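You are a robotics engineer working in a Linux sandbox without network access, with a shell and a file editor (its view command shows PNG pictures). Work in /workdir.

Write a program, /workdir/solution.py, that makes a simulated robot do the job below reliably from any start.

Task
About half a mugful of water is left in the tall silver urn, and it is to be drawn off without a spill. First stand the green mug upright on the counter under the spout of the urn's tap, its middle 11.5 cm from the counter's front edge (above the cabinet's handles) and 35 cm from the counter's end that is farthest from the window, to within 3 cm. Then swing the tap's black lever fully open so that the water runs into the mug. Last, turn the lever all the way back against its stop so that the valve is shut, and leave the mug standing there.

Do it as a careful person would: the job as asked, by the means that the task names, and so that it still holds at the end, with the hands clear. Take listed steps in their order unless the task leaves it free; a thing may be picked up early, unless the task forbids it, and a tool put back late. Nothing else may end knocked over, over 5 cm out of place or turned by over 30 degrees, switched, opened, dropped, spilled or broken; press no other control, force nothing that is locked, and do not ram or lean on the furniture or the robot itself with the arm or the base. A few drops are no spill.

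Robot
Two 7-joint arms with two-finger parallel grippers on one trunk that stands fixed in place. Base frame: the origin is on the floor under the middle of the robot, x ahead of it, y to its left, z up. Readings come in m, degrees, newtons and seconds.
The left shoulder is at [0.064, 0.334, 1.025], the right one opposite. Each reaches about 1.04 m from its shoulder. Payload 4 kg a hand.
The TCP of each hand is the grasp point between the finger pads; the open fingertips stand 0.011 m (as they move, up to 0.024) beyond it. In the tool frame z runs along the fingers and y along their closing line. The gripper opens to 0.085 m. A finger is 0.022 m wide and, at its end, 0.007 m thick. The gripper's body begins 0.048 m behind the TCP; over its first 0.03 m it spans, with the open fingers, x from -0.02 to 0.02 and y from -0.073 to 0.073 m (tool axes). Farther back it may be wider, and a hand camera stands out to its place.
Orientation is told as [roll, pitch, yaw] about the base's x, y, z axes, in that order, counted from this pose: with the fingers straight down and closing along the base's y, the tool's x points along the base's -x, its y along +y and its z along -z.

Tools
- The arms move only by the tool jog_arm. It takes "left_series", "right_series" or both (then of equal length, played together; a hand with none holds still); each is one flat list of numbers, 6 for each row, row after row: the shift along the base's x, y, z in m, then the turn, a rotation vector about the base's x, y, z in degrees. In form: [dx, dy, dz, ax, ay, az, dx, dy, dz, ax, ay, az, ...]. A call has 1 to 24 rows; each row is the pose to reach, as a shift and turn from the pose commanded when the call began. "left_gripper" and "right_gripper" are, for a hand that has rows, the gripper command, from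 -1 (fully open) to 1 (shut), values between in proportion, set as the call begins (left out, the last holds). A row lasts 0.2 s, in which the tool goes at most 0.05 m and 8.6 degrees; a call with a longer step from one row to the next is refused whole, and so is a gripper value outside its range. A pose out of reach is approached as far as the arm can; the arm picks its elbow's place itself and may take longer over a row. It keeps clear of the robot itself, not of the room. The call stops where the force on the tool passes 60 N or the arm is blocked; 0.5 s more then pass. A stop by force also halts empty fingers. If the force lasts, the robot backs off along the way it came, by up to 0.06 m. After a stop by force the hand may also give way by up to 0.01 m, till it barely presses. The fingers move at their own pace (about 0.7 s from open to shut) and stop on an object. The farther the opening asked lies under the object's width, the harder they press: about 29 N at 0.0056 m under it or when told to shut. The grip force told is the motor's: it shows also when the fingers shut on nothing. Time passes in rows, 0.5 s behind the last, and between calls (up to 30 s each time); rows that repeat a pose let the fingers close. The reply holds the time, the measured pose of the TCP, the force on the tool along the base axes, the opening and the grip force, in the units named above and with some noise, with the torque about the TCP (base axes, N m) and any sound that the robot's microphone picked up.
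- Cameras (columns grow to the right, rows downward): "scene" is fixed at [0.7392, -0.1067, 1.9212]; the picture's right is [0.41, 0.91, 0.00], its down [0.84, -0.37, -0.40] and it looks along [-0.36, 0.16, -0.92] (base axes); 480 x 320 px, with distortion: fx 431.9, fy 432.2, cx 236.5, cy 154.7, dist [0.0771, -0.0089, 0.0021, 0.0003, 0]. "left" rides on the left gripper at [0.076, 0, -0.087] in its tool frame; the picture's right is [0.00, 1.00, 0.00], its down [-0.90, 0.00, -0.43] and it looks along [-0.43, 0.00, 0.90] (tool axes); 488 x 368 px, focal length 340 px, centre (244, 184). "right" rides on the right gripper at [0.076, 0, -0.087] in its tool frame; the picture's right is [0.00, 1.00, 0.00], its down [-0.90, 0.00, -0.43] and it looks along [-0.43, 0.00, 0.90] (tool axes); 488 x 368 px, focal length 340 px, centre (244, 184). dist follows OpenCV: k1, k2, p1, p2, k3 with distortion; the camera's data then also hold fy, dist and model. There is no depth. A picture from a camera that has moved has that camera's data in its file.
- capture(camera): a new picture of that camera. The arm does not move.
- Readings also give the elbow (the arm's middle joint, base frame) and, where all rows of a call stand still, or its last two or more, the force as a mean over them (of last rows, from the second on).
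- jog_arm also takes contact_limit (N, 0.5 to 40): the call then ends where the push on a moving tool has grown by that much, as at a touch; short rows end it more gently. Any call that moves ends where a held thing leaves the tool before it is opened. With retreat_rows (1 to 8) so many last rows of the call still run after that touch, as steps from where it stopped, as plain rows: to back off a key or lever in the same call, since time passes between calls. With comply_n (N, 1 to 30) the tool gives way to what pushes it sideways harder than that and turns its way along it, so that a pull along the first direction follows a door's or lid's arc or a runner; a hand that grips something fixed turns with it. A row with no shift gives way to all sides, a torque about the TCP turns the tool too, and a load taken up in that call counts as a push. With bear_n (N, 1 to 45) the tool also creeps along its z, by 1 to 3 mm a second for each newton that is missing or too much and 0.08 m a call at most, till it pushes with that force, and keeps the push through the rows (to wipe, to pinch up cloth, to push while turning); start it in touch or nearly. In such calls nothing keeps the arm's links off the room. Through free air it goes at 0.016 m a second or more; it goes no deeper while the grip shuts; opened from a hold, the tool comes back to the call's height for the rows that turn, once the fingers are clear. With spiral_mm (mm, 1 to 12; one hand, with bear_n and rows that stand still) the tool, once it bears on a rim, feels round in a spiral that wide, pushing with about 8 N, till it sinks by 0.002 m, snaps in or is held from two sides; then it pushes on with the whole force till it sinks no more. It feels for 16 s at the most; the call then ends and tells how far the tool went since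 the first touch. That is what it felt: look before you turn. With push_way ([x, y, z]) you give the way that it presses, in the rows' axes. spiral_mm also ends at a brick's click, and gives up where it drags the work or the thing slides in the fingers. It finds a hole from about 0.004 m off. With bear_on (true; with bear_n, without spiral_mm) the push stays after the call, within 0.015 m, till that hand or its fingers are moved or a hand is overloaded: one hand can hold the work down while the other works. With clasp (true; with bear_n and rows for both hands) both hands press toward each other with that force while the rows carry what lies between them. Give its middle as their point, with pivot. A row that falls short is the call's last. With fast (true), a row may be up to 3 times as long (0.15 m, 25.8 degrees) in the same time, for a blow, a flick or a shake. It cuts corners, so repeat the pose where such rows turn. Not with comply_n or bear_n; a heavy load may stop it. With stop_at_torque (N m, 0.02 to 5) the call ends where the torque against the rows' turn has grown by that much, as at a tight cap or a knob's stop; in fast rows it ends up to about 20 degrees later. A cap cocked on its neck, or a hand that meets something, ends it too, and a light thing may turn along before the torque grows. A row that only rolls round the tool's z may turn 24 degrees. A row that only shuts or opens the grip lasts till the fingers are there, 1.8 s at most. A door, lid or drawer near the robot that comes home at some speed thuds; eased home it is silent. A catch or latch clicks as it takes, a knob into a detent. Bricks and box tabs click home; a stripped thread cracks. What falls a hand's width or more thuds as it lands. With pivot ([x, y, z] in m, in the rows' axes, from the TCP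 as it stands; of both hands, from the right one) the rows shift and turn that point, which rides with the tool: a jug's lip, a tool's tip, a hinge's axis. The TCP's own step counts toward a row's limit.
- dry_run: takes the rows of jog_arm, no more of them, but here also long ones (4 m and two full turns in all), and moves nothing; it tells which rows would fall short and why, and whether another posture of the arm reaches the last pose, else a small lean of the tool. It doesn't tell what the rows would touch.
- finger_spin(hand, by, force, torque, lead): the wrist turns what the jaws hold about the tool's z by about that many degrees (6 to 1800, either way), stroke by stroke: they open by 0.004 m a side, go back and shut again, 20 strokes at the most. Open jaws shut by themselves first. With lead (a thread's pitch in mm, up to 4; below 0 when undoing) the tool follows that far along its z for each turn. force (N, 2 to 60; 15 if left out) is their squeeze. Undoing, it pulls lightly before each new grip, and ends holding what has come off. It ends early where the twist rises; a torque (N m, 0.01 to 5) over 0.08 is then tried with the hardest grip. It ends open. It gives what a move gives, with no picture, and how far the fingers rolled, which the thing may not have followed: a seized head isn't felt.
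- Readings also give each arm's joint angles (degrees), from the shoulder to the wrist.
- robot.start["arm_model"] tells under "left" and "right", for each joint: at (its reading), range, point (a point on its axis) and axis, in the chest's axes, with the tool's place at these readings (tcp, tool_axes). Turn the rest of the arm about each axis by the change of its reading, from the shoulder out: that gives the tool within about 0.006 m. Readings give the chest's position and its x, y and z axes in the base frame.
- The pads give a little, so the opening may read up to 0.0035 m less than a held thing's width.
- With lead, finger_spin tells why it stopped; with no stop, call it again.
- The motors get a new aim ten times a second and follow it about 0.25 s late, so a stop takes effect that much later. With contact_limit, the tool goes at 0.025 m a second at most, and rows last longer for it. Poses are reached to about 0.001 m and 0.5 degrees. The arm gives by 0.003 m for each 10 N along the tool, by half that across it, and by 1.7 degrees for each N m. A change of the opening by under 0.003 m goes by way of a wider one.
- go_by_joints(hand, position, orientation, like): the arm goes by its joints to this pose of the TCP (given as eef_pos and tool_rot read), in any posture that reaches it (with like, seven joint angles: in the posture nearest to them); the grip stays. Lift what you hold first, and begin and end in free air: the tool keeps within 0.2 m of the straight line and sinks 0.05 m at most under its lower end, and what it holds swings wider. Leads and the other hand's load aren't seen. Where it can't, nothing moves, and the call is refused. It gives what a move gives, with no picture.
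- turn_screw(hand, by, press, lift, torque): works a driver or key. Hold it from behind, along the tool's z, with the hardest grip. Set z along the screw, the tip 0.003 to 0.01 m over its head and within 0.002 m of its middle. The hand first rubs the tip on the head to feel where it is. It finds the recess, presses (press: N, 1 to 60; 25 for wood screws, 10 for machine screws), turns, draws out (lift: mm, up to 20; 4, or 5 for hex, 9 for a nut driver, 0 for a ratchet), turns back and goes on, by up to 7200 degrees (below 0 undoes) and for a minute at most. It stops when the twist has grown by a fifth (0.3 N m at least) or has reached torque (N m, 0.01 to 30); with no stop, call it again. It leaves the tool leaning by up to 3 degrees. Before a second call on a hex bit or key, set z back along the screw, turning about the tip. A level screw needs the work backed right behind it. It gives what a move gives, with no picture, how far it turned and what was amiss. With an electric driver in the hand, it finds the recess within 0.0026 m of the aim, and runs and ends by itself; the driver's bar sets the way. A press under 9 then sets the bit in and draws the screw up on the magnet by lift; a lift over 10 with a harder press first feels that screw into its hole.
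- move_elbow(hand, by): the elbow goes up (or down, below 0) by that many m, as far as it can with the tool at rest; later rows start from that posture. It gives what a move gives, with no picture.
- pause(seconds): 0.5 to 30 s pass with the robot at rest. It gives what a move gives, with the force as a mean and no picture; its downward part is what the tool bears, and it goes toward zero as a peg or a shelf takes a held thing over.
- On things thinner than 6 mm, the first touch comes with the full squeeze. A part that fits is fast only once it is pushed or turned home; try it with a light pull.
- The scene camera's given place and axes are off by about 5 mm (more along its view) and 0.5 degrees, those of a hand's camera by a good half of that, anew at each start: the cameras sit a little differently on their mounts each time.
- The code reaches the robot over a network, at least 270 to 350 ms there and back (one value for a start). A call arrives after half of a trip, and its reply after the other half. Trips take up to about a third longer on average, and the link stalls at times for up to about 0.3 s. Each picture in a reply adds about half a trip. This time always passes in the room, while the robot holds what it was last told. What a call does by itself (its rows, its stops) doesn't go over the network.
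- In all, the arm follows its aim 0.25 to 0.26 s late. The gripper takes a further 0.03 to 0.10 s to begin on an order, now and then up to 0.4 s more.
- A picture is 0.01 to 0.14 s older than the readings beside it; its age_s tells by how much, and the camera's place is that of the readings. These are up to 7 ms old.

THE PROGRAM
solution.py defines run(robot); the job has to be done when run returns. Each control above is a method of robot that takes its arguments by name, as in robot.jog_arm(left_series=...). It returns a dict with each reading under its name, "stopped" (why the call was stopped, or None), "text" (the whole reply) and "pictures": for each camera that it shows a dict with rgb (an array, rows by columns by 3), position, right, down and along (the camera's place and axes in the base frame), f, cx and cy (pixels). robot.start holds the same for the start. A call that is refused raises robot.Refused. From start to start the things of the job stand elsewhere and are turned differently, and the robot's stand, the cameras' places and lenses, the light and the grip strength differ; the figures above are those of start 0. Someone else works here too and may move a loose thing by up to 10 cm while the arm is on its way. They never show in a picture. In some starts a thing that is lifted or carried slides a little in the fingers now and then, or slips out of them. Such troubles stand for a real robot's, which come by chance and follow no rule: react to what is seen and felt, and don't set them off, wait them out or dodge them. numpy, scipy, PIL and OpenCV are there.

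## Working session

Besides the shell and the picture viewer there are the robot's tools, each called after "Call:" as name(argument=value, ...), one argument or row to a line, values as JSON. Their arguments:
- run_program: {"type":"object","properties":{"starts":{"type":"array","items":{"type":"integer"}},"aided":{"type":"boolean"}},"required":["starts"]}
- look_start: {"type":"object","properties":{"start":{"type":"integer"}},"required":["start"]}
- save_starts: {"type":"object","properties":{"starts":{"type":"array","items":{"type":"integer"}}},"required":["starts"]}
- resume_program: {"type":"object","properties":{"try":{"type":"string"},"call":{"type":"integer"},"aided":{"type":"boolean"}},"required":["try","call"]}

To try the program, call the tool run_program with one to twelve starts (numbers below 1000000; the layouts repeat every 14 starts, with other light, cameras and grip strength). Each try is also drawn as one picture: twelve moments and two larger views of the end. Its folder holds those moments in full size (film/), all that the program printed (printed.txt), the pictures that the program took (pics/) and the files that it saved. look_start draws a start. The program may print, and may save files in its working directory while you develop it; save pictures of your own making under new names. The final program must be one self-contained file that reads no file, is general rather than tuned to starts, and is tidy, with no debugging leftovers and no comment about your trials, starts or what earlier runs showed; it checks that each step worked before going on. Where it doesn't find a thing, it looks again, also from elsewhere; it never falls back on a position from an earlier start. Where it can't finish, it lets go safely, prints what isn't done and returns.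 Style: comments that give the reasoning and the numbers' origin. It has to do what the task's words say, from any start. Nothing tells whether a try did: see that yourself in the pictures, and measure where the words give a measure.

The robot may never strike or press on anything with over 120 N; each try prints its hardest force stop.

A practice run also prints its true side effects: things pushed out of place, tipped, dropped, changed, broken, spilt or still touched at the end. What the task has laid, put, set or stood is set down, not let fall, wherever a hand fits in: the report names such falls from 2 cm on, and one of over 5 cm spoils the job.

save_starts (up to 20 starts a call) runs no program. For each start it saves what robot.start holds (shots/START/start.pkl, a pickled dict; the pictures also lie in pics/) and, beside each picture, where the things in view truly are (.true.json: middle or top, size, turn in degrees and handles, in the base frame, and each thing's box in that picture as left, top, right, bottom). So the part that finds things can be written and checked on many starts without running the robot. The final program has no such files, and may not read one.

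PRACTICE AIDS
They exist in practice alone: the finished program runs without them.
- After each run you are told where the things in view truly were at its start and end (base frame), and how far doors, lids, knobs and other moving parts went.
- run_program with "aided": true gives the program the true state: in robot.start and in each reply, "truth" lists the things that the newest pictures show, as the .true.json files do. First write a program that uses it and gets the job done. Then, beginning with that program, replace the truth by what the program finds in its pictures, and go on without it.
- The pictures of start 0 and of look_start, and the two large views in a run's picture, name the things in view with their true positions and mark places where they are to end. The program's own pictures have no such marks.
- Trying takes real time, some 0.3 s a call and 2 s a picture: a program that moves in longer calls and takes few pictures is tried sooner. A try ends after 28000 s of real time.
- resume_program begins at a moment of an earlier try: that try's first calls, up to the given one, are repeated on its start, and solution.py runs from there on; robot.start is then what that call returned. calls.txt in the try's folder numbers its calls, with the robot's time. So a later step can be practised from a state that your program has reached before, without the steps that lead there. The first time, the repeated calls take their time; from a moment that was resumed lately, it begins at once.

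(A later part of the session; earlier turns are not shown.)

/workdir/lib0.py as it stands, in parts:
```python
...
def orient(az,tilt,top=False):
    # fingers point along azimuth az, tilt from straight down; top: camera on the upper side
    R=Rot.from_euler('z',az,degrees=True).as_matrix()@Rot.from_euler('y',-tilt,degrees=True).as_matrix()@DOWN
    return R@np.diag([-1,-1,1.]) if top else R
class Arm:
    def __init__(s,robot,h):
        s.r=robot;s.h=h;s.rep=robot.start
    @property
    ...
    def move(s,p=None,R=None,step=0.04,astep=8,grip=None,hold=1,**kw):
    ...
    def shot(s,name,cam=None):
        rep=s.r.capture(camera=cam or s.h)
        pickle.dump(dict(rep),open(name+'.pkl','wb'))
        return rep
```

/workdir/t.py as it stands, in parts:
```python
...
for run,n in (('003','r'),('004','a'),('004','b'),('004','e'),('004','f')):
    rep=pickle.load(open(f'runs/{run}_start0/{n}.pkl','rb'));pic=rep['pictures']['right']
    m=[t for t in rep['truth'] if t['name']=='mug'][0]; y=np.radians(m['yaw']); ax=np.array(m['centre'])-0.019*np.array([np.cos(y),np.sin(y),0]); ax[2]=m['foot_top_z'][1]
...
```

View /workdir/v/a.png

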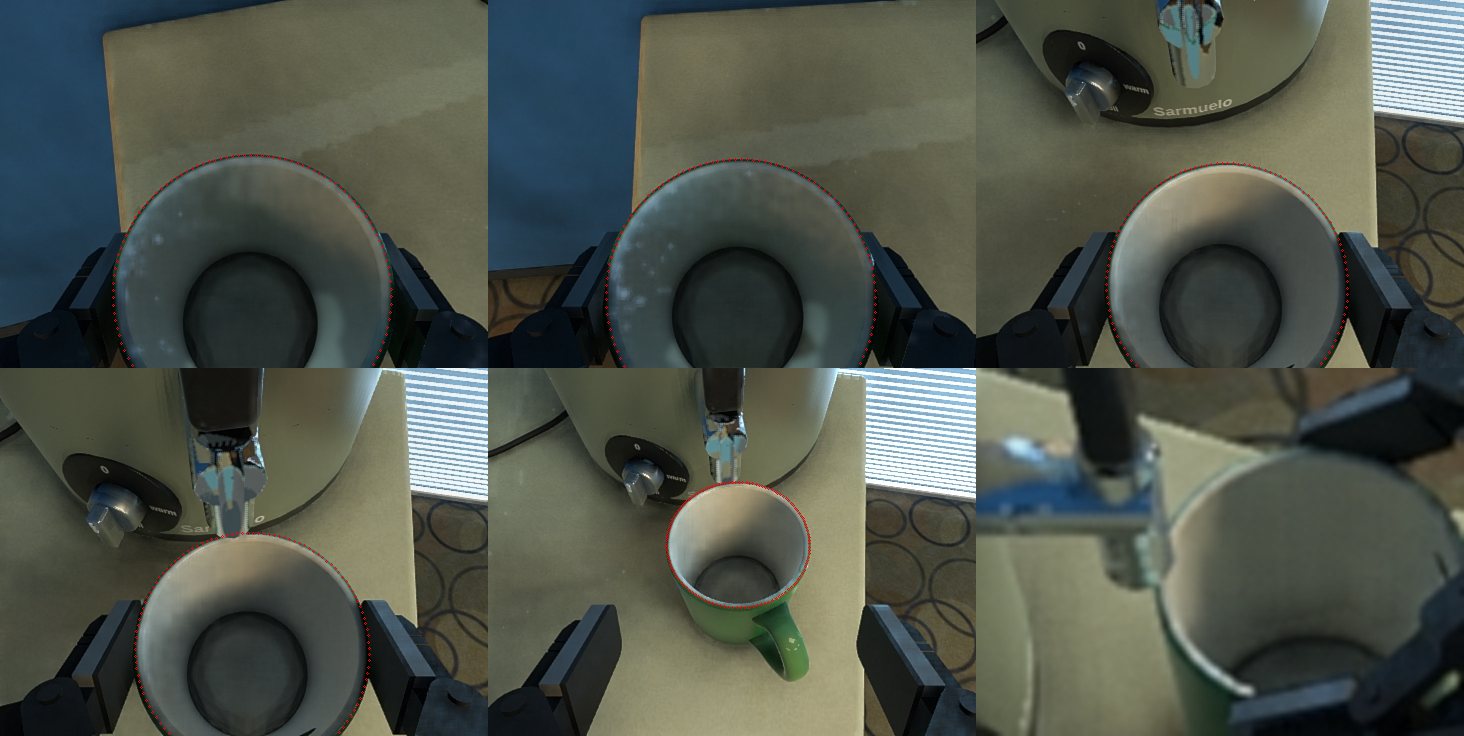

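View /workdir/v/b.png

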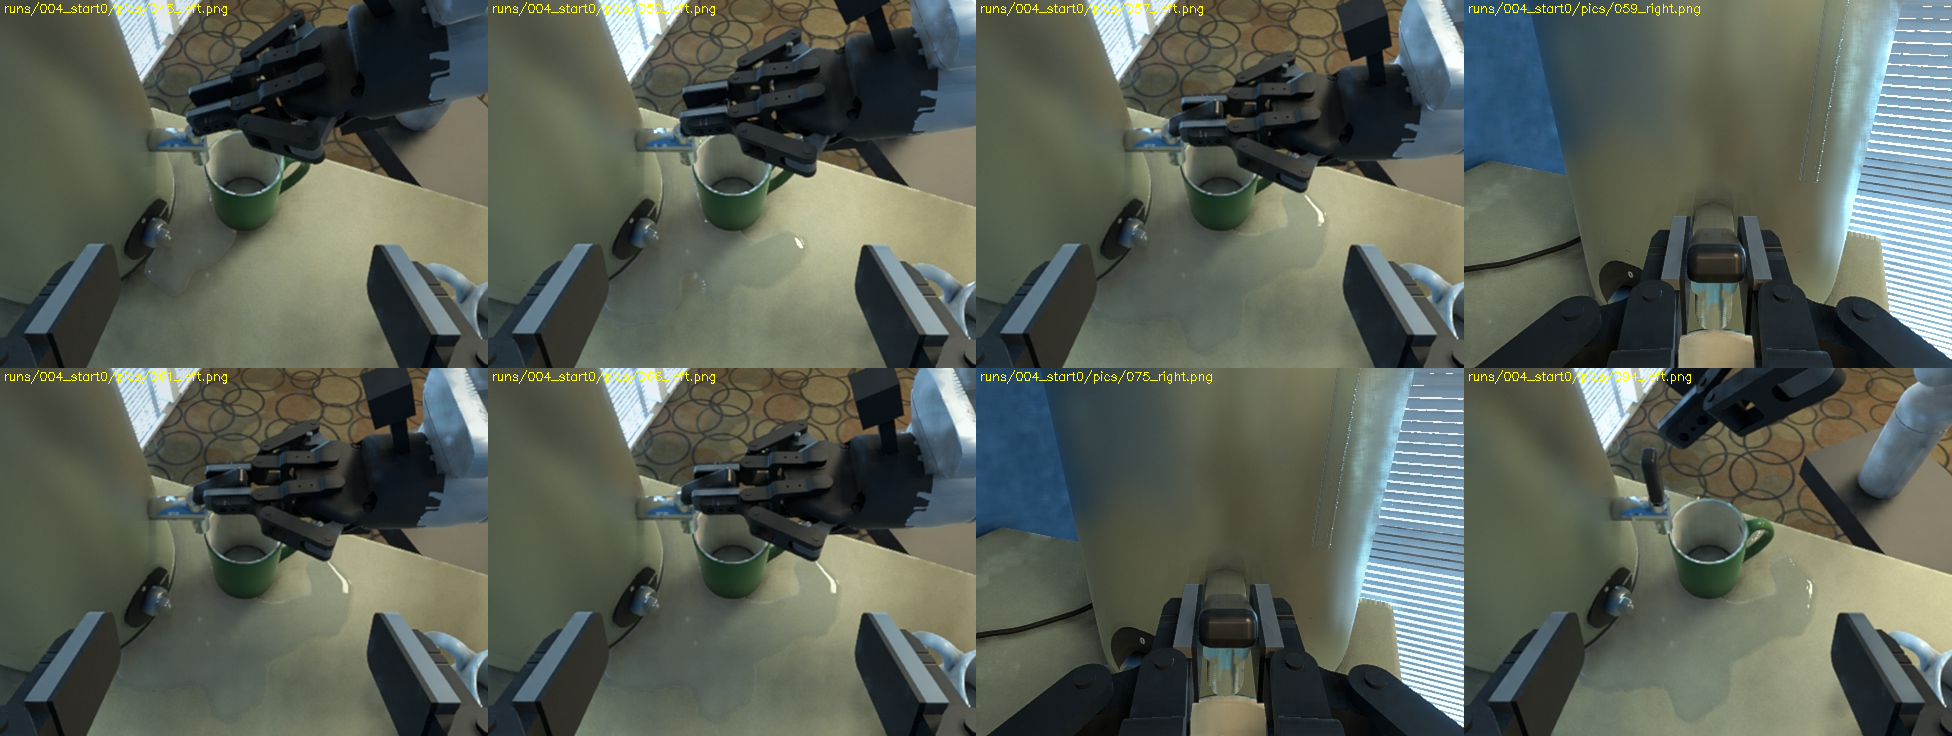

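```bash
cd /workdir; sed -i 's/^            print(s.h,.move.*$/            if s.v: print(s.h,np.round(p,4),"->",s.p,"re",np.round(np.degrees(Rot.from_matrix(R@s.R.T).magnitude()),1),"F",s.rep.get(s.h+"_mean force",s.rep[s.h+"_force"]),"gap",s.rep[s.h+"_finger_gap"],"J",np.round(s.rep[s.h+"_joint angles"]).astype(int),(s.rep["stopped"] or "")[:70])/; s/s.r=robot;s.h=h/s.v=True;s.r=robot;s.h=h/' lib0.py;  cat lib0.py > solution.py; cat >> solution.py <<'E'
def U(a): return np.array([np.cos(np.radians(a)),np.sin(np.radians(a)),0])
def run(robot):
    TT={t['name']:t for t in robot.start['truth']}
    piv=np.array(TT['urn tap lever']['pivot'])
    T=[t for t in robot.start['truth'] if t['name']=='mug']; g=max(T,key=lambda t:t['centre'][1])
    ax=np.array(g['centre'])-0.019*U(g['yaw']); ax[2]=1.005
    r=Arm(robot,'right'); l=Arm(robot,'left'); l.v=False; r.v=False
    def mug(tag):
        rep=robot.capture(camera='right'); m=min([t for t in rep['truth'] if t['name']=='mug'],key=lambda t:np.linalg.norm(t['centre']-r.p))
        a=np.array(m['centre'])-0.019*U(m['yaw'])
        print(tag,r.rep['clock'],'tcp',r.p,'mug',a[:2].round(3),m['foot_top_z'],m['tilt'],'d',round(np.linalg.norm((a-piv)[:2]),4),'F',r.rep.get('right_mean force'),r.rep['right_finger_gap'],r.rep['right_gripper_force'],(r.rep['stopped'] or '')[:30]); return a
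    l.move([0.35,0.33,1.24],orient(0,0))
    r.move([0.35,-0.15,1.24],orient(-90,0)); r.move(None,orient(0,0,True))
    R=orient(40,52,True); r.move(ax-0.12*R[:,2],R); 
    ax[:2]=mug('pre')[:2]
    r.move(ax-0.05*R[:,2],R)
    r.move(ax,R,contact_limit=5)
    r.move(grip=1,hold=5); mug('grip')
    p0=ax+[0,0,0.015]; r.move(p0,R,step=0.004,hold=3); mug('lift')
    out=U(155); goal=piv+0.015*out; goal[2]=1.005
    p1=goal+0.06*out+[0,0,0.015]
    for k in (1,2,3):
        r.move(p0+(p1-p0)*k/3,orient(40-25*k,52,True),step=0.02,astep=5,hold=3); mug('carry')
    R2=orient(-35,52,True)
    r.move(goal+0.06*out+[0,0,-0.006],R2,step=0.002,contact_limit=4); mug('down')
    r.move(grip=-1,hold=4); a=mug('open'); a[2]=1.005
    r.move(a,R2,step=0.004,hold=3); r.move(grip=1,hold=5); mug('regrip')
    for d in np.arange(0.04,-0.006,-0.005):
        r.move(goal+d*out+[0,0,0.001],R2,step=0.002,hold=4); mug('in')
        if np.linalg.norm(r.rep['right_mean force'])>12: break
E
```

```text
(no output)
```

Call:
run_program(
  starts=[0,1,3],
  aided=true,
)

```text
start 0: the program ran to its end; ended at 73 s after 44 calls; force stops 0; side effects: green mug is still touched; picture: runs/005_start0/film.png
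truly, at the start (base frame, m): mug middle [0.487, 0.146, 0.972], turned -115.0 degrees; tea counter top [0.53, 0.035, 0.925], turned -135.0 degrees; urn tap lever middle [0.554, -0.225, 1.098], turned to 0.0 degrees (shut 0.0, open 60.0); mug middle [0.386, 0.005, 0.972], turned -75.0 degrees; urn heat dial middle [0.62, -0.19, 0.976], turned to 180.0 degrees (shut 180.0, open 0.0); urn middle [0.681, -0.284, 1.2], turned -115.0 degrees
truly, at the end (base frame, m): mug middle [0.527, -0.218, 0.973], turned 172.0 degrees; tea counter top [0.53, 0.035, 0.925], turned -135.0 degrees; urn tap lever middle [0.554, -0.225, 1.098], turned to 0.0 degrees (shut 0.0, open 60.0); urn heat dial middle [0.62, -0.19, 0.976], turned to 180.0 degrees (shut 180.0, open 0.0); urn middle [0.681, -0.284, 1.2], turned -115.0 degrees; mug middle [0.386, 0.005, 0.972], turned -75.0 degrees; urn cord middle [0.811, 0.017, 0.945]
truly, parts that move: urn tap lever turns from 0 (shut) to 60 (open) degrees: 0 at the start, 0 to 0 on the way, 0 at the end; urn heat dial turns from 180 (shut) to 0 (open) degrees: 180 at the start, 180 to 180 on the way, 180 at the end; wooden cabinet drawer slides from 0 (shut) to 475 (open) mm: 0 at the start, 0 to 0 on the way, 0 at the end
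pre 15.0 tcp [0.4203 0.103  1.0805] mug [0.495 0.163] [0.925, 1.02] 0 d 0.3927 F None 0.0854 0.1 
grip 22.1 tcp [0.4951 0.1644 1.006 ] mug [0.494 0.163] [0.925, 1.02] 0 d 0.393 F [0.27, -0.02, 0.13] 0.0774 28.8 
lift 24.8 tcp [0.495  0.1629 1.0184] mug [0.494 0.162] [0.937, 1.033] 0 d 0.392 F [-0.2, 0.09, -2.81] 0.0774 28.4 
carry 27.9 tcp [0.4924 0.0442 1.02  ] mug [0.492 0.044] [0.932, 1.034] 3 d 0.2764 F [-0.23, -0.17, -2.81] 0.0774 29.0 
carry 30.9 tcp [ 0.4892 -0.0747  1.0185] mug [ 0.489 -0.074] [0.93, 1.032] 3 d 0.1645 F [-0.22, -0.23, -3.04] 0.0774 28.8 
carry 34.0 tcp [ 0.4846 -0.193   1.021 ] mug [ 0.485 -0.193] [0.933, 1.035] 3 d 0.0763 F [-0.2, -0.37, -2.87] 0.0774 28.5 
down 37.0 tcp [ 0.486  -0.1944  1.0109] mug [ 0.486 -0.194] [0.923, 1.025] 3 d 0.075 F None 0.0774 28.7 stopped in row 8 (right hand):
open 39.4 tcp [ 0.4853 -0.1941  1.0107] mug [ 0.488 -0.196] [0.925, 1.02] 0 d 0.0723 F [0.37, -0.02, -0.27] 0.0852 0.1 
regrip 44.0 tcp [ 0.4883 -0.1955  1.0051] mug [ 0.489 -0.195] [0.925, 1.02] 0 d 0.0719 F [0.1, 0.1, 0.01] 0.0774 28.8 
in 47.9 tcp [ 0.5046 -0.2017  1.006 ] mug [ 0.505 -0.202] [0.926, 1.021] 0 d 0.0544 F [-0.27, 0.15, -0.09] 0.0774 28.9 
in 50.6 tcp [ 0.5082 -0.2041  1.0064] mug [ 0.509 -0.204] [0.926, 1.022] 0 d 0.05 F [0.15, 0.07, -0.22] 0.0774 28.7 
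in 53.3 tcp [ 0.5135 -0.2048  1.0052] mug [ 0.514 -0.205] [0.925, 1.02] 0 d 0.045 F [-0.01, 0.08, -0.24] 0.0774 29.4 
in 56.0 tcp [ 0.5178 -0.2087  1.007 ] mug [ 0.519 -0.209] [0.927, 1.022] 0 d 0.0388 F [-0.12, -0.05, -2.52] 0.0774 28.7 
in 58.8 tcp [ 0.5216 -0.2104  1.0059] mug [ 0.523 -0.211] [0.926, 1.021] 0 d 0.0343 F [0.01, 0.1, -3.13] 0.0774 28.8 
in 61.6 tcp [ 0.5265 -0.2127  1.0054] mug [ 0.528 -0.213] [0.925, 1.021] 1 d 0.029 F [-0.13, 0.07, -3.21] 0.0774 28.4 
in 64.3 tcp [ 0.5311 -0.2142  1.0066] mug [ 0.532 -0.215] [0.926, 1.022] 0 d 0.0245 F [-0.05, 0.1, -2.88] 0.0774 29.3 
in 67.1 tcp [ 0.5367 -0.2154  1.0063] mug [ 0.538 -0.216] [0.926, 1.021] 0 d 0.0187 F [0.2, 0.1, -3.19] 0.0774 28.5 
in 69.9 tcp [ 0.5401 -0.2196  1.0061] mug [ 0.541 -0.22 ] [0.926, 1.021] 0 d 0.0142 F [-0.11, 0.19, -3.02] 0.0774 28.9 
in 72.6 tcp [ 0.5453 -0.2212  1.0058] mug [ 0.546 -0.221] [0.926, 1.021] 0 d 0.0093 F [-0.21, 0.24, -3.03] 0.0774 28.4

start 1: the program ran to its end; ended at 77 s after 44 calls; force stops 0; side effects: green mug is still touched; picture: runs/005_start1/film.png
truly, at the start (base frame, m): mug middle [0.555, 0.182, 0.972], turned -115.0 degrees; tea counter top [0.53, 0.106, 0.925], turned -135.0 degrees; urn tap lever middle [0.554, -0.154, 1.098], turned to 0.0 degrees (shut 0.0, open 60.0); mug middle [0.384, 0.074, 0.972], turned -75.0 degrees; urn heat dial middle [0.62, -0.119, 0.976], turned to 180.0 degrees (shut 180.0, open 0.0); urn middle [0.681, -0.214, 1.2], turned -115.0 degrees
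truly, at the end (base frame, m): mug middle [0.528, -0.147, 0.974], turned 172.0 degrees; tea counter top [0.53, 0.106, 0.925], turned -135.0 degrees; urn tap lever middle [0.554, -0.154, 1.098], turned to 0.0 degrees (shut 0.0, open 60.0); urn heat dial middle [0.62, -0.119, 0.976], turned to 180.0 degrees (shut 180.0, open 0.0); urn middle [0.681, -0.214, 1.2], turned -115.0 degrees; mug middle [0.384, 0.074, 0.972], turned -75.0 degrees; urn cord middle [0.811, 0.088, 0.945]
truly, parts that move: urn tap lever turns from 0 (shut) to 60 (open) degrees: 0 at the start, 0 to 0 on the way, 0 at the end; urn heat dial turns from 180 (shut) to 0 (open) degrees: 180 at the start, 180 to 180 on the way, 180 at the end; wooden cabinet drawer slides from 0 (shut) to 475 (open) mm: 0 at the start, 0 to 0 on the way, 0 at the end
pre 14.5 tcp [0.4883 0.1387 1.0774] mug [0.563 0.199] [0.925, 1.02] 0 d 0.3533 F None 0.0849 0.1 
grip 22.1 tcp [0.5636 0.1996 1.0054] mug [0.563 0.199] [0.925, 1.02] 0 d 0.3533 F [0.47, -0.18, 0.06] 0.0775 23.1 
lift 25.1 tcp [0.5638 0.1978 1.0195] mug [0.563 0.197] [0.939, 1.034] 0 d 0.3513 F [0.05, 0.04, -2.99] 0.0775 22.7 
carry 28.4 tcp [0.5385 0.0937 1.0223] mug [0.542 0.096] [0.924, 1.022] 1 d 0.2503 F [0.29, 1.03, 2.06] 0.0784 23.0 
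carry 33.5 tcp [ 0.5119 -0.0146  1.0225] mug [ 0.516 -0.013] [0.923, 1.023] 2 d 0.1459 F [1.8, 2.36, 7.31] 0.0784 22.9 
carry 36.9 tcp [ 0.488  -0.121   1.0204] mug [ 0.491 -0.122] [0.925, 1.02] 0 d 0.071 F [1.28, 3.02, 10.26] 0.0781 23.0 
down 38.8 tcp [ 0.4877 -0.1212  1.0202] mug [ 0.49  -0.122] [0.925, 1.02] 0 d 0.0719 F None 0.0781 22.7 stopped in row 3 (right hand):
open 41.4 tcp [ 0.4879 -0.121   1.0202] mug [ 0.49  -0.122] [0.925, 1.02] 0 d 0.0719 F [-0.08, -0.03, -0.06] 0.0852 0.0 
regrip 46.5 tcp [ 0.4907 -0.121   1.005 ] mug [ 0.492 -0.121] [0.925, 1.02] 0 d 0.0706 F [0.03, 0.06, 0.12] 0.0775 22.9 
in 50.6 tcp [ 0.5034 -0.1308  1.0057] mug [ 0.504 -0.131] [0.925, 1.021] 1 d 0.0554 F [-0.22, 0.01, 0.04] 0.0775 22.8 
in 53.4 tcp [ 0.5091 -0.1329  1.0055] mug [ 0.51  -0.133] [0.925, 1.021] 0 d 0.0491 F [0.15, -0.01, 0.19] 0.0775 22.4 
in 56.1 tcp [ 0.5136 -0.136   1.0059] mug [ 0.515 -0.136] [0.926, 1.021] 0 d 0.0433 F [0.11, 0.22, -3.08] 0.0775 23.5 
in 58.9 tcp [ 0.517  -0.1361  1.007 ] mug [ 0.518 -0.136] [0.927, 1.022] 0 d 0.0406 F [-0.1, 0.21, -3.13] 0.0775 22.6 
in 62.0 tcp [ 0.522  -0.1384  1.006 ] mug [ 0.523 -0.139] [0.926, 1.021] 0 d 0.0348 F [0.23, 0.22, -3.0] 0.0775 22.7 
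in 65.0 tcp [ 0.5274 -0.1429  1.0052] mug [ 0.528 -0.143] [0.925, 1.02] 0 d 0.0285 F [-0.38, 0.13, -1.58] 0.0775 22.6 
in 67.8 tcp [ 0.5309 -0.1442  1.007 ] mug [ 0.532 -0.144] [0.927, 1.023] 0 d 0.0245 F [0.28, 0.03, -3.27] 0.0775 21.9 
in 70.7 tcp [ 0.5368 -0.1439  1.0058] mug [ 0.538 -0.144] [0.925, 1.021] 0 d 0.0192 F [0.18, -0.06, -2.99] 0.0775 23.1 
in 73.6 tcp [ 0.5393 -0.1484  1.0055] mug [ 0.54  -0.149] [0.925, 1.021] 0 d 0.0152 F [-0.06, 0.02, -2.88] 0.0775 22.7 
in 76.3 tcp [ 0.5457 -0.1495  1.007 ] mug [ 0.547 -0.15 ] [0.927, 1.022] 0 d 0.0084 F [-0.2, 0.24, -2.74] 0.0775 23.0

start 3: the program ran to its end; ended at 73 s after 44 calls; force stops 0; side effects: green mug is still touched; picture: runs/005_start3/film.png
truly, at the start (base frame, m): mug middle [0.475, 0.137, 0.972], turned -115.0 degrees; tea counter top [0.53, 0.106, 0.925], turned -135.0 degrees; urn tap lever middle [0.554, -0.154, 1.098], turned to 0.0 degrees (shut 0.0, open 60.0); mug middle [0.401, 0.009, 0.972], turned -75.0 degrees; urn heat dial middle [0.62, -0.119, 0.976], turned to 180.0 degrees (shut 180.0, open 0.0); urn middle [0.681, -0.214, 1.2], turned -115.0 degrees
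truly, at the end (base frame, m): mug middle [0.526, -0.146, 0.975], turned 170.0 degrees; tea counter top [0.53, 0.106, 0.925], turned -135.0 degrees; urn tap lever middle [0.554, -0.154, 1.098], turned to 0.0 degrees (shut 0.0, open 60.0); urn heat dial middle [0.62, -0.119, 0.976], turned to 180.0 degrees (shut 180.0, open 0.0); urn middle [0.681, -0.214, 1.2], turned -115.0 degrees; mug middle [0.384, -0.001, 0.972], turned -83.0 degrees; urn cord middle [0.811, 0.088, 0.945]
truly, parts that move: urn tap lever turns from 0 (shut) to 60 (open) degrees: 0 at the start, 0 to 0 on the way, 0 at the end; urn heat dial turns from 180 (shut) to 0 (open) degrees: 180 at the start, 180 to 180 on the way, 180 at the end; wooden cabinet drawer slides from 0 (shut) to 475 (open) mm: 0 at the start, 0 to 0 on the way, 0 at the end
pre 13.7 tcp [0.4099 0.0924 1.0786] mug [0.483 0.154] [0.925, 1.02] 0 d 0.3163 F None 0.0852 0.1 
grip 21.0 tcp [0.4837 0.1535 1.0051] mug [0.483 0.153] [0.925, 1.02] 0 d 0.3153 F [0.26, 0.45, 1.57] 0.0775 29.3 
lift 23.7 tcp [0.4833 0.1564 1.0207] mug [0.483 0.156] [0.94, 1.036] 0 d 0.3182 F [0.22, -0.05, -3.07] 0.0775 28.6 
carry 26.6 tcp [0.4837 0.0611 1.0198] mug [0.484 0.061] [0.939, 1.035] 0 d 0.2264 F [0.4, -0.26, -2.88] 0.0775 28.0 
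carry 29.7 tcp [ 0.4852 -0.0298  1.0202] mug [ 0.485 -0.029] [0.94, 1.036] 0 d 0.1425 F [-0.01, -0.02, -3.08] 0.0775 28.6 
carry 32.8 tcp [ 0.4855 -0.1214  1.0194] mug [ 0.486 -0.121] [0.939, 1.035] 0 d 0.0757 F [0.1, -0.24, -2.87] 0.0775 28.8 
down 36.3 tcp [ 0.4867 -0.1231  1.0054] mug [ 0.486 -0.121] [0.925, 1.021] 0 d 0.0757 F None 0.0775 29.0 stopped in row 11 (right hand)
open 38.8 tcp [ 0.4863 -0.1224  1.0054] mug [ 0.486 -0.122] [0.925, 1.02] 0 d 0.0753 F [-0.11, 0.14, -0.14] 0.0853 0.0 
regrip 43.3 tcp [ 0.4851 -0.1231  1.0046] mug [ 0.486 -0.122] [0.925, 1.02] 0 d 0.0753 F [-0.05, 0.31, 0.09] 0.0773 28.7 
in 47.6 tcp [ 0.5048 -0.1309  1.005 ] mug [ 0.505 -0.13 ] [0.925, 1.021] 0 d 0.0547 F [0.1, 0.0, -2.07] 0.0773 28.9 
in 50.4 tcp [ 0.5088 -0.1329  1.0062] mug [ 0.509 -0.132] [0.926, 1.023] 1 d 0.0502 F [-0.14, -0.12, -2.05] 0.0773 28.5 
in 53.0 tcp [ 0.5128 -0.1345  1.0064] mug [ 0.513 -0.134] [0.927, 1.022] 0 d 0.0457 F [0.22, -0.1, -2.9] 0.0773 28.9 
in 55.8 tcp [ 0.5177 -0.1373  1.0067] mug [ 0.518 -0.137] [0.927, 1.023] 0 d 0.0399 F [-0.01, -0.22, -3.06] 0.0773 28.3 
in 58.5 tcp [ 0.5221 -0.1388  1.0064] mug [ 0.522 -0.138] [0.926, 1.023] 1 d 0.0359 F [0.09, 0.07, -2.9] 0.0773 28.3 
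in 61.1 tcp [ 0.5273 -0.1419  1.0051] mug [ 0.528 -0.14 ] [0.925, 1.022] 1 d 0.0296 F [0.01, -0.01, -2.99] 0.0773 28.8 
in 63.8 tcp [ 0.5312 -0.1433  1.0061] mug [ 0.532 -0.143] [0.926, 1.022] 0 d 0.0247 F [-0.17, -0.15, -2.77] 0.0773 29.1 
in 66.5 tcp [ 0.5359 -0.1457  1.0066] mug [ 0.536 -0.145] [0.927, 1.022] 0 d 0.0203 F [-0.02, 0.16, -3.07] 0.0773 28.4 
in 69.3 tcp [ 0.5405 -0.1467  1.0051] mug [ 0.541 -0.146] [0.925, 1.021] 1 d 0.0154 F [0.05, 0.15, -3.16] 0.0773 28.9 
in 72.0 tcp [ 0.545  -0.1506  1.0067] mug [ 0.545 -0.149] [0.926, 1.023] 1 d 0.0104 F [0.0, -0.04, -3.01] 0.0773 28.6
```

```bash
cd /workdir; cat > ik.py <<'E'
import numpy as np,pickle
from lib0 import *
from scipy.optimize import least_squares
d=pickle.load(open('/workdir/shots/0/start.pkl','rb')); CH=np.array([0,0,1.0248])
def fk(h,q):
    m=d['arm_model'][h]; R=np.eye(3); t=np.zeros(3); pts=[]
    for a,p,q0,qq in zip(m['axis'],m['point'],m['at'],q):
        pts.append(R@p+t+CH); r=Rot.from_rotvec(np.array(a)*np.radians(qq-q0)).as_matrix()
        t=t+R@(p-r@p); R=R@r
    return R@m['tcp']+t+CH,R@np.array(m['tool_axes']).T,pts
def ik(h,p,R,q0=None,q3=0):
    m=d['arm_model'][h]; q0=np.array(m['at'] if q0 is None else q0,float)
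    def f(q):
        pp,RR,_=fk(h,q); return np.r_[(pp-p)*100,Rot.from_matrix(RR@R.T).as_rotvec()*10,(q[2]-q3)*.01]
    s=least_squares(f,q0); return s.x,s.cost
if __name__=='__main__':
  for h in ('right','left'):
    print(h)
    for name,p,az,t in [('mug',[.49,.16,1.0],az,35) for az in (0,30,65,90)]+[('mugfar',[.64,.2,1.0],az,35) for az in (0,30,65,90)]+[(n,p,az,t) for n,p in (('near',[.54,-.22,1.0]),('far',[.61,-.15,1.0])) for az,t in ((-25,35),(-50,52),(-25,52),(0,52))]+[(n,p,-25,t) for n,p in (('levnear',[.54,-.22,1.1]),('levfar',[.61,-.15,1.1])) for t in (40,60,82)]:
        q0=[40,10,0,100,0,40,0]
        q,c=ik(h,np.array(p),orient(az,t,True),q0); print(name,az,t,q.round(),round(c,4))
E
python3 ik.py
```

```text
right
mug 0 35 [ 63.  37.  -0.  72.  37.  58. -79.] 0.0
mug 30 35 [ 55.  29.   0.  87.  26.  34. -43.] 0.0
mug 65 35 [ 43.  29.  -0.  88. -24.  33.  39.] 0.0
mug 90 35 [ 36.  35.  -0.  77. -36.  52.  73.] 0.0
mugfar 0 35 [ 53.  57.   0.  34.  29.  69. -58.] 0.0
mugfar 30 35 [ 46.  46.   0.  55.  13.  46. -22.] 0.0
mugfar 65 35 [ 36.  48.   0.  51. -21.  51.  38.] 0.0
mugfar 90 35 [ 31.  60.  -0.  26. -30.  76.  62.] 0.0
near -25 35 [ 30.  15.   0. 109.  44.  43. -85.] 0.0
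near -50 52 [  42.   28.    0.  102.   58.   68. -125.] 0.0
near -25 52 [  39.   18.   -0.  121.   78.   47. -125.] 0.0
near 0 52 [ 25.   9.   0. 133. -60. -22.  42.] 0.0
far -25 35 [ 33.  27.  -0.  92.  40.  49. -81.] 0.0
far -50 52 [  43.   39.   -0.   81.   55.   74. -116.] 0.0
far -25 52 [  41.   28.   -0.  103.   71.   49. -115.] 0.0
far 0 52 [ 30.  20.   0. 118. -78. -24.  58.] 0.0
levnear -25 40 [ 33.   8.   0. 101.  42.  55. -78.] 0.0
levnear -25 60 [  43.   10.   -0.  116.   75.   56. -115.] 0.0
levnear -25 82 [  50.   22.   -0.  128.   99.   75. -150.] 0.0
levfar -25 40 [ 35.  21.   0.  84.  40.  60. -77.] 0.0
levfar -25 60 [  44.   22.   -0.   99.   72.   58. -110.] 0.0
levfar -25 82 [  49.   31.    0.  110.   98.   73. -141.] 0.0
left
mug 0 35 [ 34.   7.   0. 120.  41.  29. -66.] 0.0
mug 30 35 [ 43.  16.   0. 108.  43.  53. -99.] 0.0
mug 65 35 [  43.   29.    0.   87.   34.   78. -119.] 0.0
mug 90 35 [  39.   38.   -0.   72.   27.   94. -133.] 0.0
mugfar 0 35 [ 18.  21.   0. 100.  23.  27. -35.] 0.0
mugfar 30 35 [ 27.  28.   0.  89.  39.  50. -79.] 0.0
mugfar 65 35 [  30.   42.   -0.   64.   35.   80. -103.] 0.0
mugfar 90 35 [  28.   54.   -0.   38.   31.  103. -115.] 0.0
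near -25 35 [ 56.  40.  -0.  67.  25.  45. -44.] 0.0
near -50 52 [ 48.  33.   0.  93. -38.   2.  39.] 0.0
near -25 52 [ 60.  37.  -0.  86.  70.  29. -90.] 0.0
near 0 52 [ 67.  47.  -0.  65.  58.  58. -95.] 0.0
far -25 35 [ 46.  39.  -0.  70.  19.  40. -32.] 0.0
far -50 52 [ 37.  34.  -0.  92. -74.  11.  82.] 0.0
far -25 52 [ 49.  35.   0.  90.  73.  19. -87.] 0.0
far 0 52 [ 57.  43.   0.  73.  61.  49. -94.] 0.0
levnear -25 40 [ 57.  35.  -0.  61.  26.  52. -42.] 0.0
levnear -25 60 [ 61.  30.   0.  85.  73.  32. -90.] 0.0
levnear -25 82 [ 64.  36.   0. 100. -54. -50.  35.] 0.0
levfar -25 40 [ 47.  33.   0.  64.  19.  46. -31.] 0.0
levfar -25 60 [ 50.  28.   0.  89.  76.  22. -88.] 0.0
levfar -25 82 [ 52.  34.   0. 104. -39. -46.  25.] 0.0
```

```bash
cd /workdir; cat lib0.py > solution.py; cat >> solution.py <<'E'
def U(a): return np.array([np.cos(np.radians(a)),np.sin(np.radians(a)),0])
CAM=np.array([.076,0,-.087]); Z=np.array([0,0,1.])
def run(robot):
    TT={t['name']:t for t in robot.start['truth']}
    ctr=np.array(TT['tea counter']['top']); corner=ctr+[-0.3338,-0.0758,0]; piv=ctr+[0.0237,-0.2602,0.148]
    T=[t for t in robot.start['truth'] if t['name']=='mug']; g=max(T,key=lambda t:t['centre'][1])
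    ax=np.array(g['centre'])-0.019*U(g['yaw']); ax[2]=0.998
    r=Arm(robot,'right'); l=Arm(robot,'left'); l.v=False; r.v=False
    def mug(tag):
        rep=r.shot(tag); m=min([t for t in rep['truth'] if t['name']=='mug' and abs(t['yaw']+75)>15],key=lambda t:np.linalg.norm(t['centre']-r.p))
        a=np.array(m['centre'])-0.019*U(m['yaw'])
        print(tag,r.rep['clock'],'tcp',r.p,'mug',a[:2].round(3),m['yaw'],m['foot_top_z'],m['tilt'],'F',r.rep.get('right_mean force'),r.rep['right_finger_gap'],np.round(r.rep['right_joint angles']).astype(int),(r.rep['stopped'] or '')[:30]); return a
    def view(az,tilt,pitch,dist,tgt):
        R=orient(az,tilt,True); cam=tgt-dist*(np.cos(np.radians(pitch))*U(az)-np.sin(np.radians(pitch))*Z)
        r.move(cam-R@CAM,R)
    if l.p[1]<0.3: l.move([0.36,0.33,1.22])
    l.move([0.22,0.55,1.22]); print(l.p,l.rep['left_elbow'])
    r.move([0.33,-0.2,1.24],orient(-90,0)); r.shot('scene','scene'); r.move(None,orient(0,0,True))
    view(20,26,90,0.5,corner+0.2*U(45)+0.18*U(-45)); mug('survey')
    out=U(155); stated=corner+0.35*U(-45)+0.115*U(45)
    for az in (0,-40):
        view(az,55,45,0.24,stated+0.17*Z+0.03*U(-45)); r.shot('tap%d'%az); print(r.p,np.round(r.rep['right_joint angles']))
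    R=orient(45,35,True); r.move(ax-0.14*R[:,2],R); a=mug('far')
    if np.linalg.norm((a-ax)[:2])>0.005: ax[:2]=a[:2]; r.move(ax-0.14*R[:,2],R); a=mug('far2')
    r.move(ax-0.07*R[:,2],R); ax[:2]=mug('near')[:2]
    r.move(ax,R,contact_limit=5)
    r.move(grip=1,hold=5); mug('grip')
    p0=ax+[0,0,0.012]; r.move(p0,R,step=0.004,hold=3); mug('lift')
    goal=piv+0.015*out; goal[2]=0.998
    p1=goal+0.05*out+[0,0,0.012]; via=(p0+p1)/2+[0.05,0,0]
    r.move(via,orient(0,35,True),step=0.02,astep=5,hold=3); mug('carry1')
    R2=orient(-40,35,True)
    r.move(p1,R2,step=0.02,astep=5,hold=3); mug('carry2')
    r.move(p1-0.02*Z,R2,step=0.002,contact_limit=4); mug('down')
    r.move(grip=-1,hold=4); r.move(r.p-0.07*R2[:,2]); a=mug('open'); a[2]=1.005
    R2=orient(-25,52,True); r.move(a-0.07*R2[:,2],R2); a=mug('staged'); a[2]=1.005
    r.move(a,R2,contact_limit=5); r.move(grip=1,hold=5); mug('regrip'); goal[2]=r.p[2]+0.0015
    r.move(r.p+0.0015*Z); r.move(goal,R2,step=0.005,hold=3,contact_limit=6); mug('in')
    r.move(r.p-0.005*Z,step=0.002,contact_limit=4); r.move(grip=-1,hold=4); r.move(r.p-0.08*R2[:,2]); a=mug('placed')
    if np.linalg.norm((a-piv)[:2])>0.02: return
    R=orient(-25,40,True); p=piv+[0,0,0.040]
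    r.move(p-0.06*R[:,2],R,grip=0); mug('prelever'); print(robot.move_elbow(hand='right',by=0.2)['right_joint angles'])
    r.move(p,R,contact_limit=5); r.move(grip=1,hold=4); mug('lever')
    def ang(rep): return [t['now'] for t in rep['truth'] if t['name']=='urn tap lever']
    def arc(a): return piv+0.04*(np.cos(np.radians(a))*Z+np.sin(np.radians(a))*out),orient(-25,40+np.clip(a,0,70)*0.55,True)
    def swing(angles):
        rows=[np.r_[arc(a)[0]-r.p,Rot.from_matrix(arc(a)[1]@r.R.T).as_rotvec(degrees=True)] for a in angles]
        r.rep=robot.jog_arm(right_series=np.ravel(rows).tolist(),contact_limit=14)
        print('swing',r.rep['clock'],(r.rep['stopped'] or '')[:30],r.p-piv,r.rep['right_force'],np.round(r.rep['right_joint angles']),ang(r.shot('swing%d'%angles[-1])))
    swing(range(4,73,4)); pe,Re=r.p,r.R
    r.move(grip=0,hold=3); r.move(r.p-0.04*Re[:,2]); r.move(p-0.07*R[:,2]+0.02*out,R)
    for i in range(10):
        rep=r.shot('water%d'%i); print(r.rep['clock'],ang(rep),end=' '); r.rep=robot.pause(seconds=1.5)
    view(0,55,45,0.24,stated+0.17*Z+0.03*U(-45)); r.shot('open0'); print(ang(r.shot('scene2','scene')))
    r.move(pe-0.05*Re[:,2],Re); r.move(pe,Re,contact_limit=5); r.move(grip=1,hold=4)
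    a0=np.degrees(np.arctan2((pe-piv)@out,(pe-piv)@Z)); swing(np.arange(a0-4,-16,-4))
    r.move(grip=0,hold=3); r.move(r.p-0.06*r.R[:,2]); mug('shut')
    view(0,55,45,0.24,stated+0.17*Z+0.03*U(-45)); print(ang(r.shot('shut0')))
E
```

```text
(no output)
```

Call:
run_program(
  starts=[0,6],
  aided=true,
)

```text
start 0: the program crashed; ended at 132 s after 79 calls; force stops 0; side effects: urn tap is still touched; picture: runs/006_start0/film.png
truly, at the start (base frame, m): mug middle [0.487, 0.146, 0.972], turned -115.0 degrees; tea counter top [0.53, 0.035, 0.925], turned -135.0 degrees; urn tap lever middle [0.554, -0.225, 1.098], turned to 0.0 degrees (shut 0.0, open 60.0); mug middle [0.386, 0.005, 0.972], turned -75.0 degrees; urn heat dial middle [0.62, -0.19, 0.976], turned to 180.0 degrees (shut 180.0, open 0.0); urn middle [0.681, -0.284, 1.2], turned -115.0 degrees
truly, at the end (base frame, m): mug middle [0.52, -0.215, 0.972], turned 174.0 degrees; tea counter top [0.53, 0.035, 0.925], turned -135.0 degrees; urn tap lever middle [0.534, -0.216, 1.086], turned to 59.2 degrees (shut 0.0, open 60.0); urn heat dial middle [0.62, -0.19, 0.976], turned to 180.0 degrees (shut 180.0, open 0.0); urn middle [0.681, -0.284, 1.2], turned -115.0 degrees; mug middle [0.386, 0.005, 0.972], turned -75.0 degrees; urn cord middle [0.811, 0.017, 0.945]; urn lid middle [0.704, -0.295, 1.492], turned -115.0 degrees
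truly, parts that move: urn tap lever turns from 0 (shut) to 60 (open) degrees: 0 at the start, 0 to 59.2 on the way, 59.2 at the end; urn heat dial turns from 180 (shut) to 0 (open) degrees: 180 at the start, 180 to 180 on the way, 180 at the end; wooden cabinet drawer slides from 0 (shut) to 475 (open) mm: 0 at the start, 0 to 0 on the way, 0 at the end
-0.1969  1.0102] mug [ 0.481 -0.229] 168.0 [0.912, 1.047] 19 F [-0.11, -0.49, -3.01] 0.0079 [  35   17   -6  105   43   60 -104] 
down 48.3 tcp [ 0.494  -0.1981  1.0052] mug [ 0.481 -0.231] 168.0 [0.908, 1.042] 19 F None 0.0079 [  35   17   -6  105   43   59 -104] stopped in row 6 (right hand):
open 52.9 tcp [ 0.4616 -0.1717  1.0635] mug [ 0.498 -0.24 ] 170.0 [0.925, 1.02] 0 F None 0.0849 [  39   12   -8  100   39   70 -102] 
staged 55.0 tcp [ 0.4486 -0.2157  1.0469] mug [ 0.498 -0.24 ] 170.0 [0.925, 1.02] 0 F None 0.0849 [  43    5   -9  126   66   58 -119] 
regrip 61.6 tcp [ 0.498  -0.2415  1.0062] mug [ 0.498 -0.241] 170.0 [0.925, 1.02] 0 F [-0.14, 0.05, 0.2] 0.0792 [  38   12   -4  128   78   49 -127] 
in 66.9 tcp [ 0.5404 -0.218   1.0087] mug [ 0.539 -0.217] 174.0 [0.925, 1.02] 0 F [-0.35, -0.24, 2.3] 0.0792 [  36   17   -4  120   77   48 -123] 
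placed 72.5 tcp [ 0.4835 -0.1925  1.0593] mug [ 0.539 -0.217] 174.0 [0.925, 1.02] 0 F None 0.085 [  42    9   -9  119   66   58 -115] 
prelever 74.9 tcp [ 0.5188 -0.21    1.1584] mug [ 0.539 -0.217] 174.0 [0.925, 1.02] 0 F None 0.0434 [ 26   5 -11  94  40  65 -74] 
[26.4, 5.1, -10.8, 94.0, 39.8, 65.4, -73.9]
lever 82.2 tcp [ 0.5523 -0.2246  1.112 ] mug [ 0.539 -0.217] 174.0 [0.925, 1.02] 0 F [-1.49, -1.58, 0.38] 0.0182 [ 24   9  -9  98  42  57 -76] 
swing 86.9 stopped in row 17 (right hand) [-0.0275  0.0128  0.0275] [-0.4, -2.3, 1.3] [  42.   16.  -10.  124.   91.   72. -139.] [59.2]
92.9 [59.2] 95.7 [59.2] 98.5 [59.2] 101.2 [59.2] 104.1 [59.2] 106.8 [59.2] 109.7 [59.2] 112.5 [59.2] 115.4 [59.2] 118.2 [59.2] [59.2]
Traceback (most recent call last):
  File "solution.py", line 88, in run
    a0=np.degrees(np.arctan2((pe-piv)@out,(pe-piv)@Z)); swing(np.arange(a0-4,-16,-4))
                                                        ~~~~~^^^^^^^^^^^^^^^^^^^^^^^^
  File "solution.py", line 80, in swing
    r.rep=robot.jog_arm(right_series=np.ravel(rows).tolist(),contact_limit=14)
          ~~~~~~~~~~~~~^^^^^^^^^^^^^^^^^^^^^^^^^^^^^^^^^^^^^^^^^^^^^^^^^^^^^^^
Refused: row 1 steps farther than a row can; nothing moved

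start 6: the program ran to its end; ended at 138 s after 84 calls; force stops 0; side effects: none; picture: runs/006_start6/film.png
truly, at the start (base frame, m): mug middle [0.634, 0.138, 0.972], turned -115.0 degrees; tea counter top [0.601, 0.106, 0.925], turned -135.0 degrees; urn tap lever middle [0.624, -0.154, 1.098], turned to 0.0 degrees (shut 0.0, open 60.0); mug middle [0.475, 0.006, 0.972], turned -75.0 degrees
truly, at the end (base frame, m): mug middle [0.596, -0.141, 0.972], turned 159.0 degrees; tea counter top [0.601, 0.106, 0.925], turned -135.0 degrees; urn tap lever middle [0.624, -0.154, 1.098], turned to 0.8 degrees (shut 0.0, open 60.0); mug middle [0.475, 0.006, 0.972], turned -75.0 degrees; urn heat dial middle [0.691, -0.119, 0.976], turned to 180.0 degrees (shut 180.0, open 0.0); urn middle [0.752, -0.214, 1.2], turned -115.0 degrees; wooden cabinet drawer middle [0.672, -0.028, 0.794], slid to 0.0 (shut 0.0, open 0.475); urn lid middle [0.775, -0.225, 1.492], turned -115.0 degrees
truly, parts that move: urn tap lever turns from 0 (shut) to 60 (open) degrees: 0 at the start, 0 to 59.3 on the way, 0.8 at the end; urn heat dial turns from 180 (shut) to 0 (open) degrees: 180 at the start, 180 to 180 on the way, 180 at the end; wooden cabinet drawer slides from 0 (shut) to 475 (open) mm: 0 at the start, 0 to 0 on the way, 0 at the end
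  44.  83. -99.]
far 22.6 tcp [0.585  0.0995 1.1124] mug [0.642 0.155] -115.0 [0.925, 1.02] 0 F None 0.085 [ 22  29 -26  68  14  50  -2] 
near 24.6 tcp [0.6136 0.127  1.0536] mug [0.642 0.155] -115.0 [0.925, 1.02] 0 F None 0.085 [ 25  36 -24  68  16  44  -4] 
grip 31.1 tcp [0.6413 0.1534 0.9977] mug [0.642 0.155] -115.0 [0.925, 1.02] 0 F [0.04, -0.21, 0.08] 0.0781 [ 28  43 -22  65  18  39  -4] 
lift 33.9 tcp [0.6428 0.1565 1.0102] mug [0.644 0.158] -115.0 [0.937, 1.033] 0 F [-0.18, 0.23, -3.09] 0.0781 [ 28  43 -22  62  18  42  -5] 
carry1 37.7 tcp [0.6537 0.0152 1.0107] mug [0.656 0.015] -160.0 [0.938, 1.033] 0 F [0.27, -0.53, -2.56] 0.0781 [ 43  35   7  74  24  45 -52] 
carry2 41.5 tcp [ 0.5654 -0.1277  1.0108] mug [ 0.567 -0.128] 160.0 [0.938, 1.033] 0 F [-0.07, -0.29, -2.95] 0.0781 [ 55  29  23  87  27  59 -88] 
down 44.7 tcp [ 0.5649 -0.127   0.998 ] mug [ 0.567 -0.127] 160.0 [0.925, 1.02] 0 F None 0.0781 [ 55  30  23  88  27  58 -89] stopped in row 10 (right hand)
open 48.9 tcp [ 0.5332 -0.1012  1.0548] mug [ 0.567 -0.127] 160.0 [0.925, 1.02] 0 F None 0.0853 [ 60  26  23  83  26  69 -89] 
staged 51.1 tcp [ 0.5189 -0.1052  1.0488] mug [ 0.567 -0.127] 160.0 [0.925, 1.02] 0 F None 0.0853 [  74   21   27  105   53   53 -107] 
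regrip 57.7 tcp [ 0.5659 -0.1272  1.0058] mug [ 0.567 -0.127] 160.0 [0.925, 1.02] 0 F [-0.12, -0.22, 1.97] 0.0783 [  68   27   29  106   57   43 -110] 
in 62.9 tcp [ 0.612  -0.1473  1.0075] mug [ 0.614 -0.148] 159.0 [0.926, 1.022] 0 F [0.18, 0.04, -2.94] 0.0783 [  61   29   29  102   56   39 -105] 
placed 68.7 tcp [ 0.556  -0.1177  1.055 ] mug [ 0.614 -0.148] 159.0 [0.925, 1.02] 0 F None 0.0852 [  68   23   27  102   53   50 -103] 
prelever 70.9 tcp [ 0.5889 -0.1386  1.1584] mug [ 0.614 -0.148] 159.0 [0.925, 1.02] 0 F None 0.0432 [ 44  18   8  77  35  68 -70] 
[44.0, 18.3, 8.4, 76.9, 34.7, 68.0, -69.9]
lever 78.3 tcp [ 0.6263 -0.1555  1.1138] mug [ 0.614 -0.148] 159.0 [0.925, 1.02] 0 F [1.31, 2.05, 0.21] 0.0178 [ 40  22  10  81  35  59 -70] 
swing 82.6 stopped in row 14 (right hand) [-0.0249  0.0111  0.0322] [1.6, 1.2, 1.1] [  62.   24.   20.  105.   78.   56. -121.] [59.2]
88.2 [59.3] 91.0 [59.3] 93.8 [59.3] 96.7 [59.3] 99.5 [59.3] 102.4 [59.3] 105.3 [59.3] 108.1 [59.3] 111.0 [59.3] 113.9 [59.3] [59.3]
swing 130.6  [ 0.0091 -0.0047  0.0451] [-2.8, 1.0, 10.1] [ 24.  23. -13.  79.  45.  63. -76.] [0.8]
shut 135.0 tcp [ 0.5997 -0.1433  1.1543] mug [ 0.614 -0.148] 159.0 [0.925, 1.02] 0 F None 0.0424 [ 28  19 -14  77  43  70 -75] 
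[0.8]
```

```bash
cd /workdir; head -12 runs/006_start0/printed.txt; cat > pk.py <<'E'
import sys,cv2,numpy as np,pickle,os
out,nc,sc=sys.argv[1],int(sys.argv[2]),float(sys.argv[3]); ims=[]
for f in sys.argv[4:]:
    if not os.path.exists(f): continue
    r=list(pickle.load(open(f,'rb'))['pictures'].values())[0]['rgb'][:,:,::-1]; im=np.zeros((368,488,3),np.uint8)
    im[:r.shape[0],:r.shape[1]]=r
    im=cv2.resize(im,None,fx=sc,fy=sc,interpolation=cv2.INTER_CUBIC if sc>=1 else cv2.INTER_AREA)
    cv2.putText(im,f[5:],(3,12),0,0.4,(0,255,255),1); ims.append(im)
while len(ims)%nc: ims.append(ims[0]*0)
cv2.imwrite(out,np.vstack([np.hstack(ims[i:i+nc]) for i in range(0,len(ims),nc)]))
E
python3 pk.py v/a.png 4 0.9 runs/006_start0/{scene,survey,tap0,tap-40,far,near,grip,carry2}.pkl runs/006_start6/{survey,tap0,staged,placed,prelever,water0,water9,open0}.pkl
```

```text
[0.2435 0.5115 1.2174] [-0.0304, 0.5388, 1.3806]
survey 16.7 tcp [ 0.4378 -0.0364  1.3147] mug [0.495 0.163] -115.0 [0.925, 1.02] 0 F None 0.0854 [ 55  10  15  50   6  95 -18] 
[ 0.4013 -0.2291  1.1516] [ 47. -24.  -1. 129.  56.  47. -78.]
[ 0.4381 -0.1369  1.1528] [  48.   16.  -19.   94.   57.   93. -116.]
far 26.0 tcp [0.4403 0.1069 1.1119] mug [0.495 0.163] -115.0 [0.925, 1.02] 0 F None 0.0854 [ 18  18 -45  88  28  46 -26] 
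near 28.1 tcp [0.4657 0.1347 1.0533] mug [0.486 0.093] -111.0 [0.925, 1.02] 0 F None 0.0854 [ 24  25 -40  90  36  40 -32] 
grip 35.6 tcp [0.4843 0.0934 0.9999] mug [0.506 0.07 ] -117.0 [0.921, 1.026] 4 F [-1.03, -0.81, 3.46] 0.0147 [ 19  26 -37  99  37  29 -31] 
lift 38.1 tcp [0.4879 0.0914 1.0096] mug [0.517 0.073] -107.0 [0.917, 1.044] 15 F [0.35, -0.08, -2.96] 0.009 [ 17  26 -38  98  36  29 -30] 
carry1 42.1 tcp [ 0.5411 -0.0523  1.0099] mug [ 0.552 -0.086] -152.0 [0.913, 1.047] 18 F [0.01, -0.31, -3.11] 0.0079 [ 31  20 -16 100  46  43 -74] 
carry2 45.8 tcp [ 0.494  -0.1969  1.0102] mug [ 0.481 -0.229] 168.0 [0.912, 1.047] 19 F [-0.11, -0.49, -3.01] 0.0079 [  35   17   -6  105   43   60 -104] 
down 48.3 tcp [ 0.494  -0.1981  1.0052] mug [ 0.481 -0.231] 168.0 [0.908, 1.042] 19 F None 0.0079 [  35   17   -6  105   43   59 -104] stopped in row 6 (right hand):
open 52.9 tcp [ 0.4616 -0.1717  1.0635] mug [ 0.498 -0.24 ] 170.0 [0.925, 1.02] 0 F None 0.0849 [  39   12   -8  100   39   70 -102] 
```

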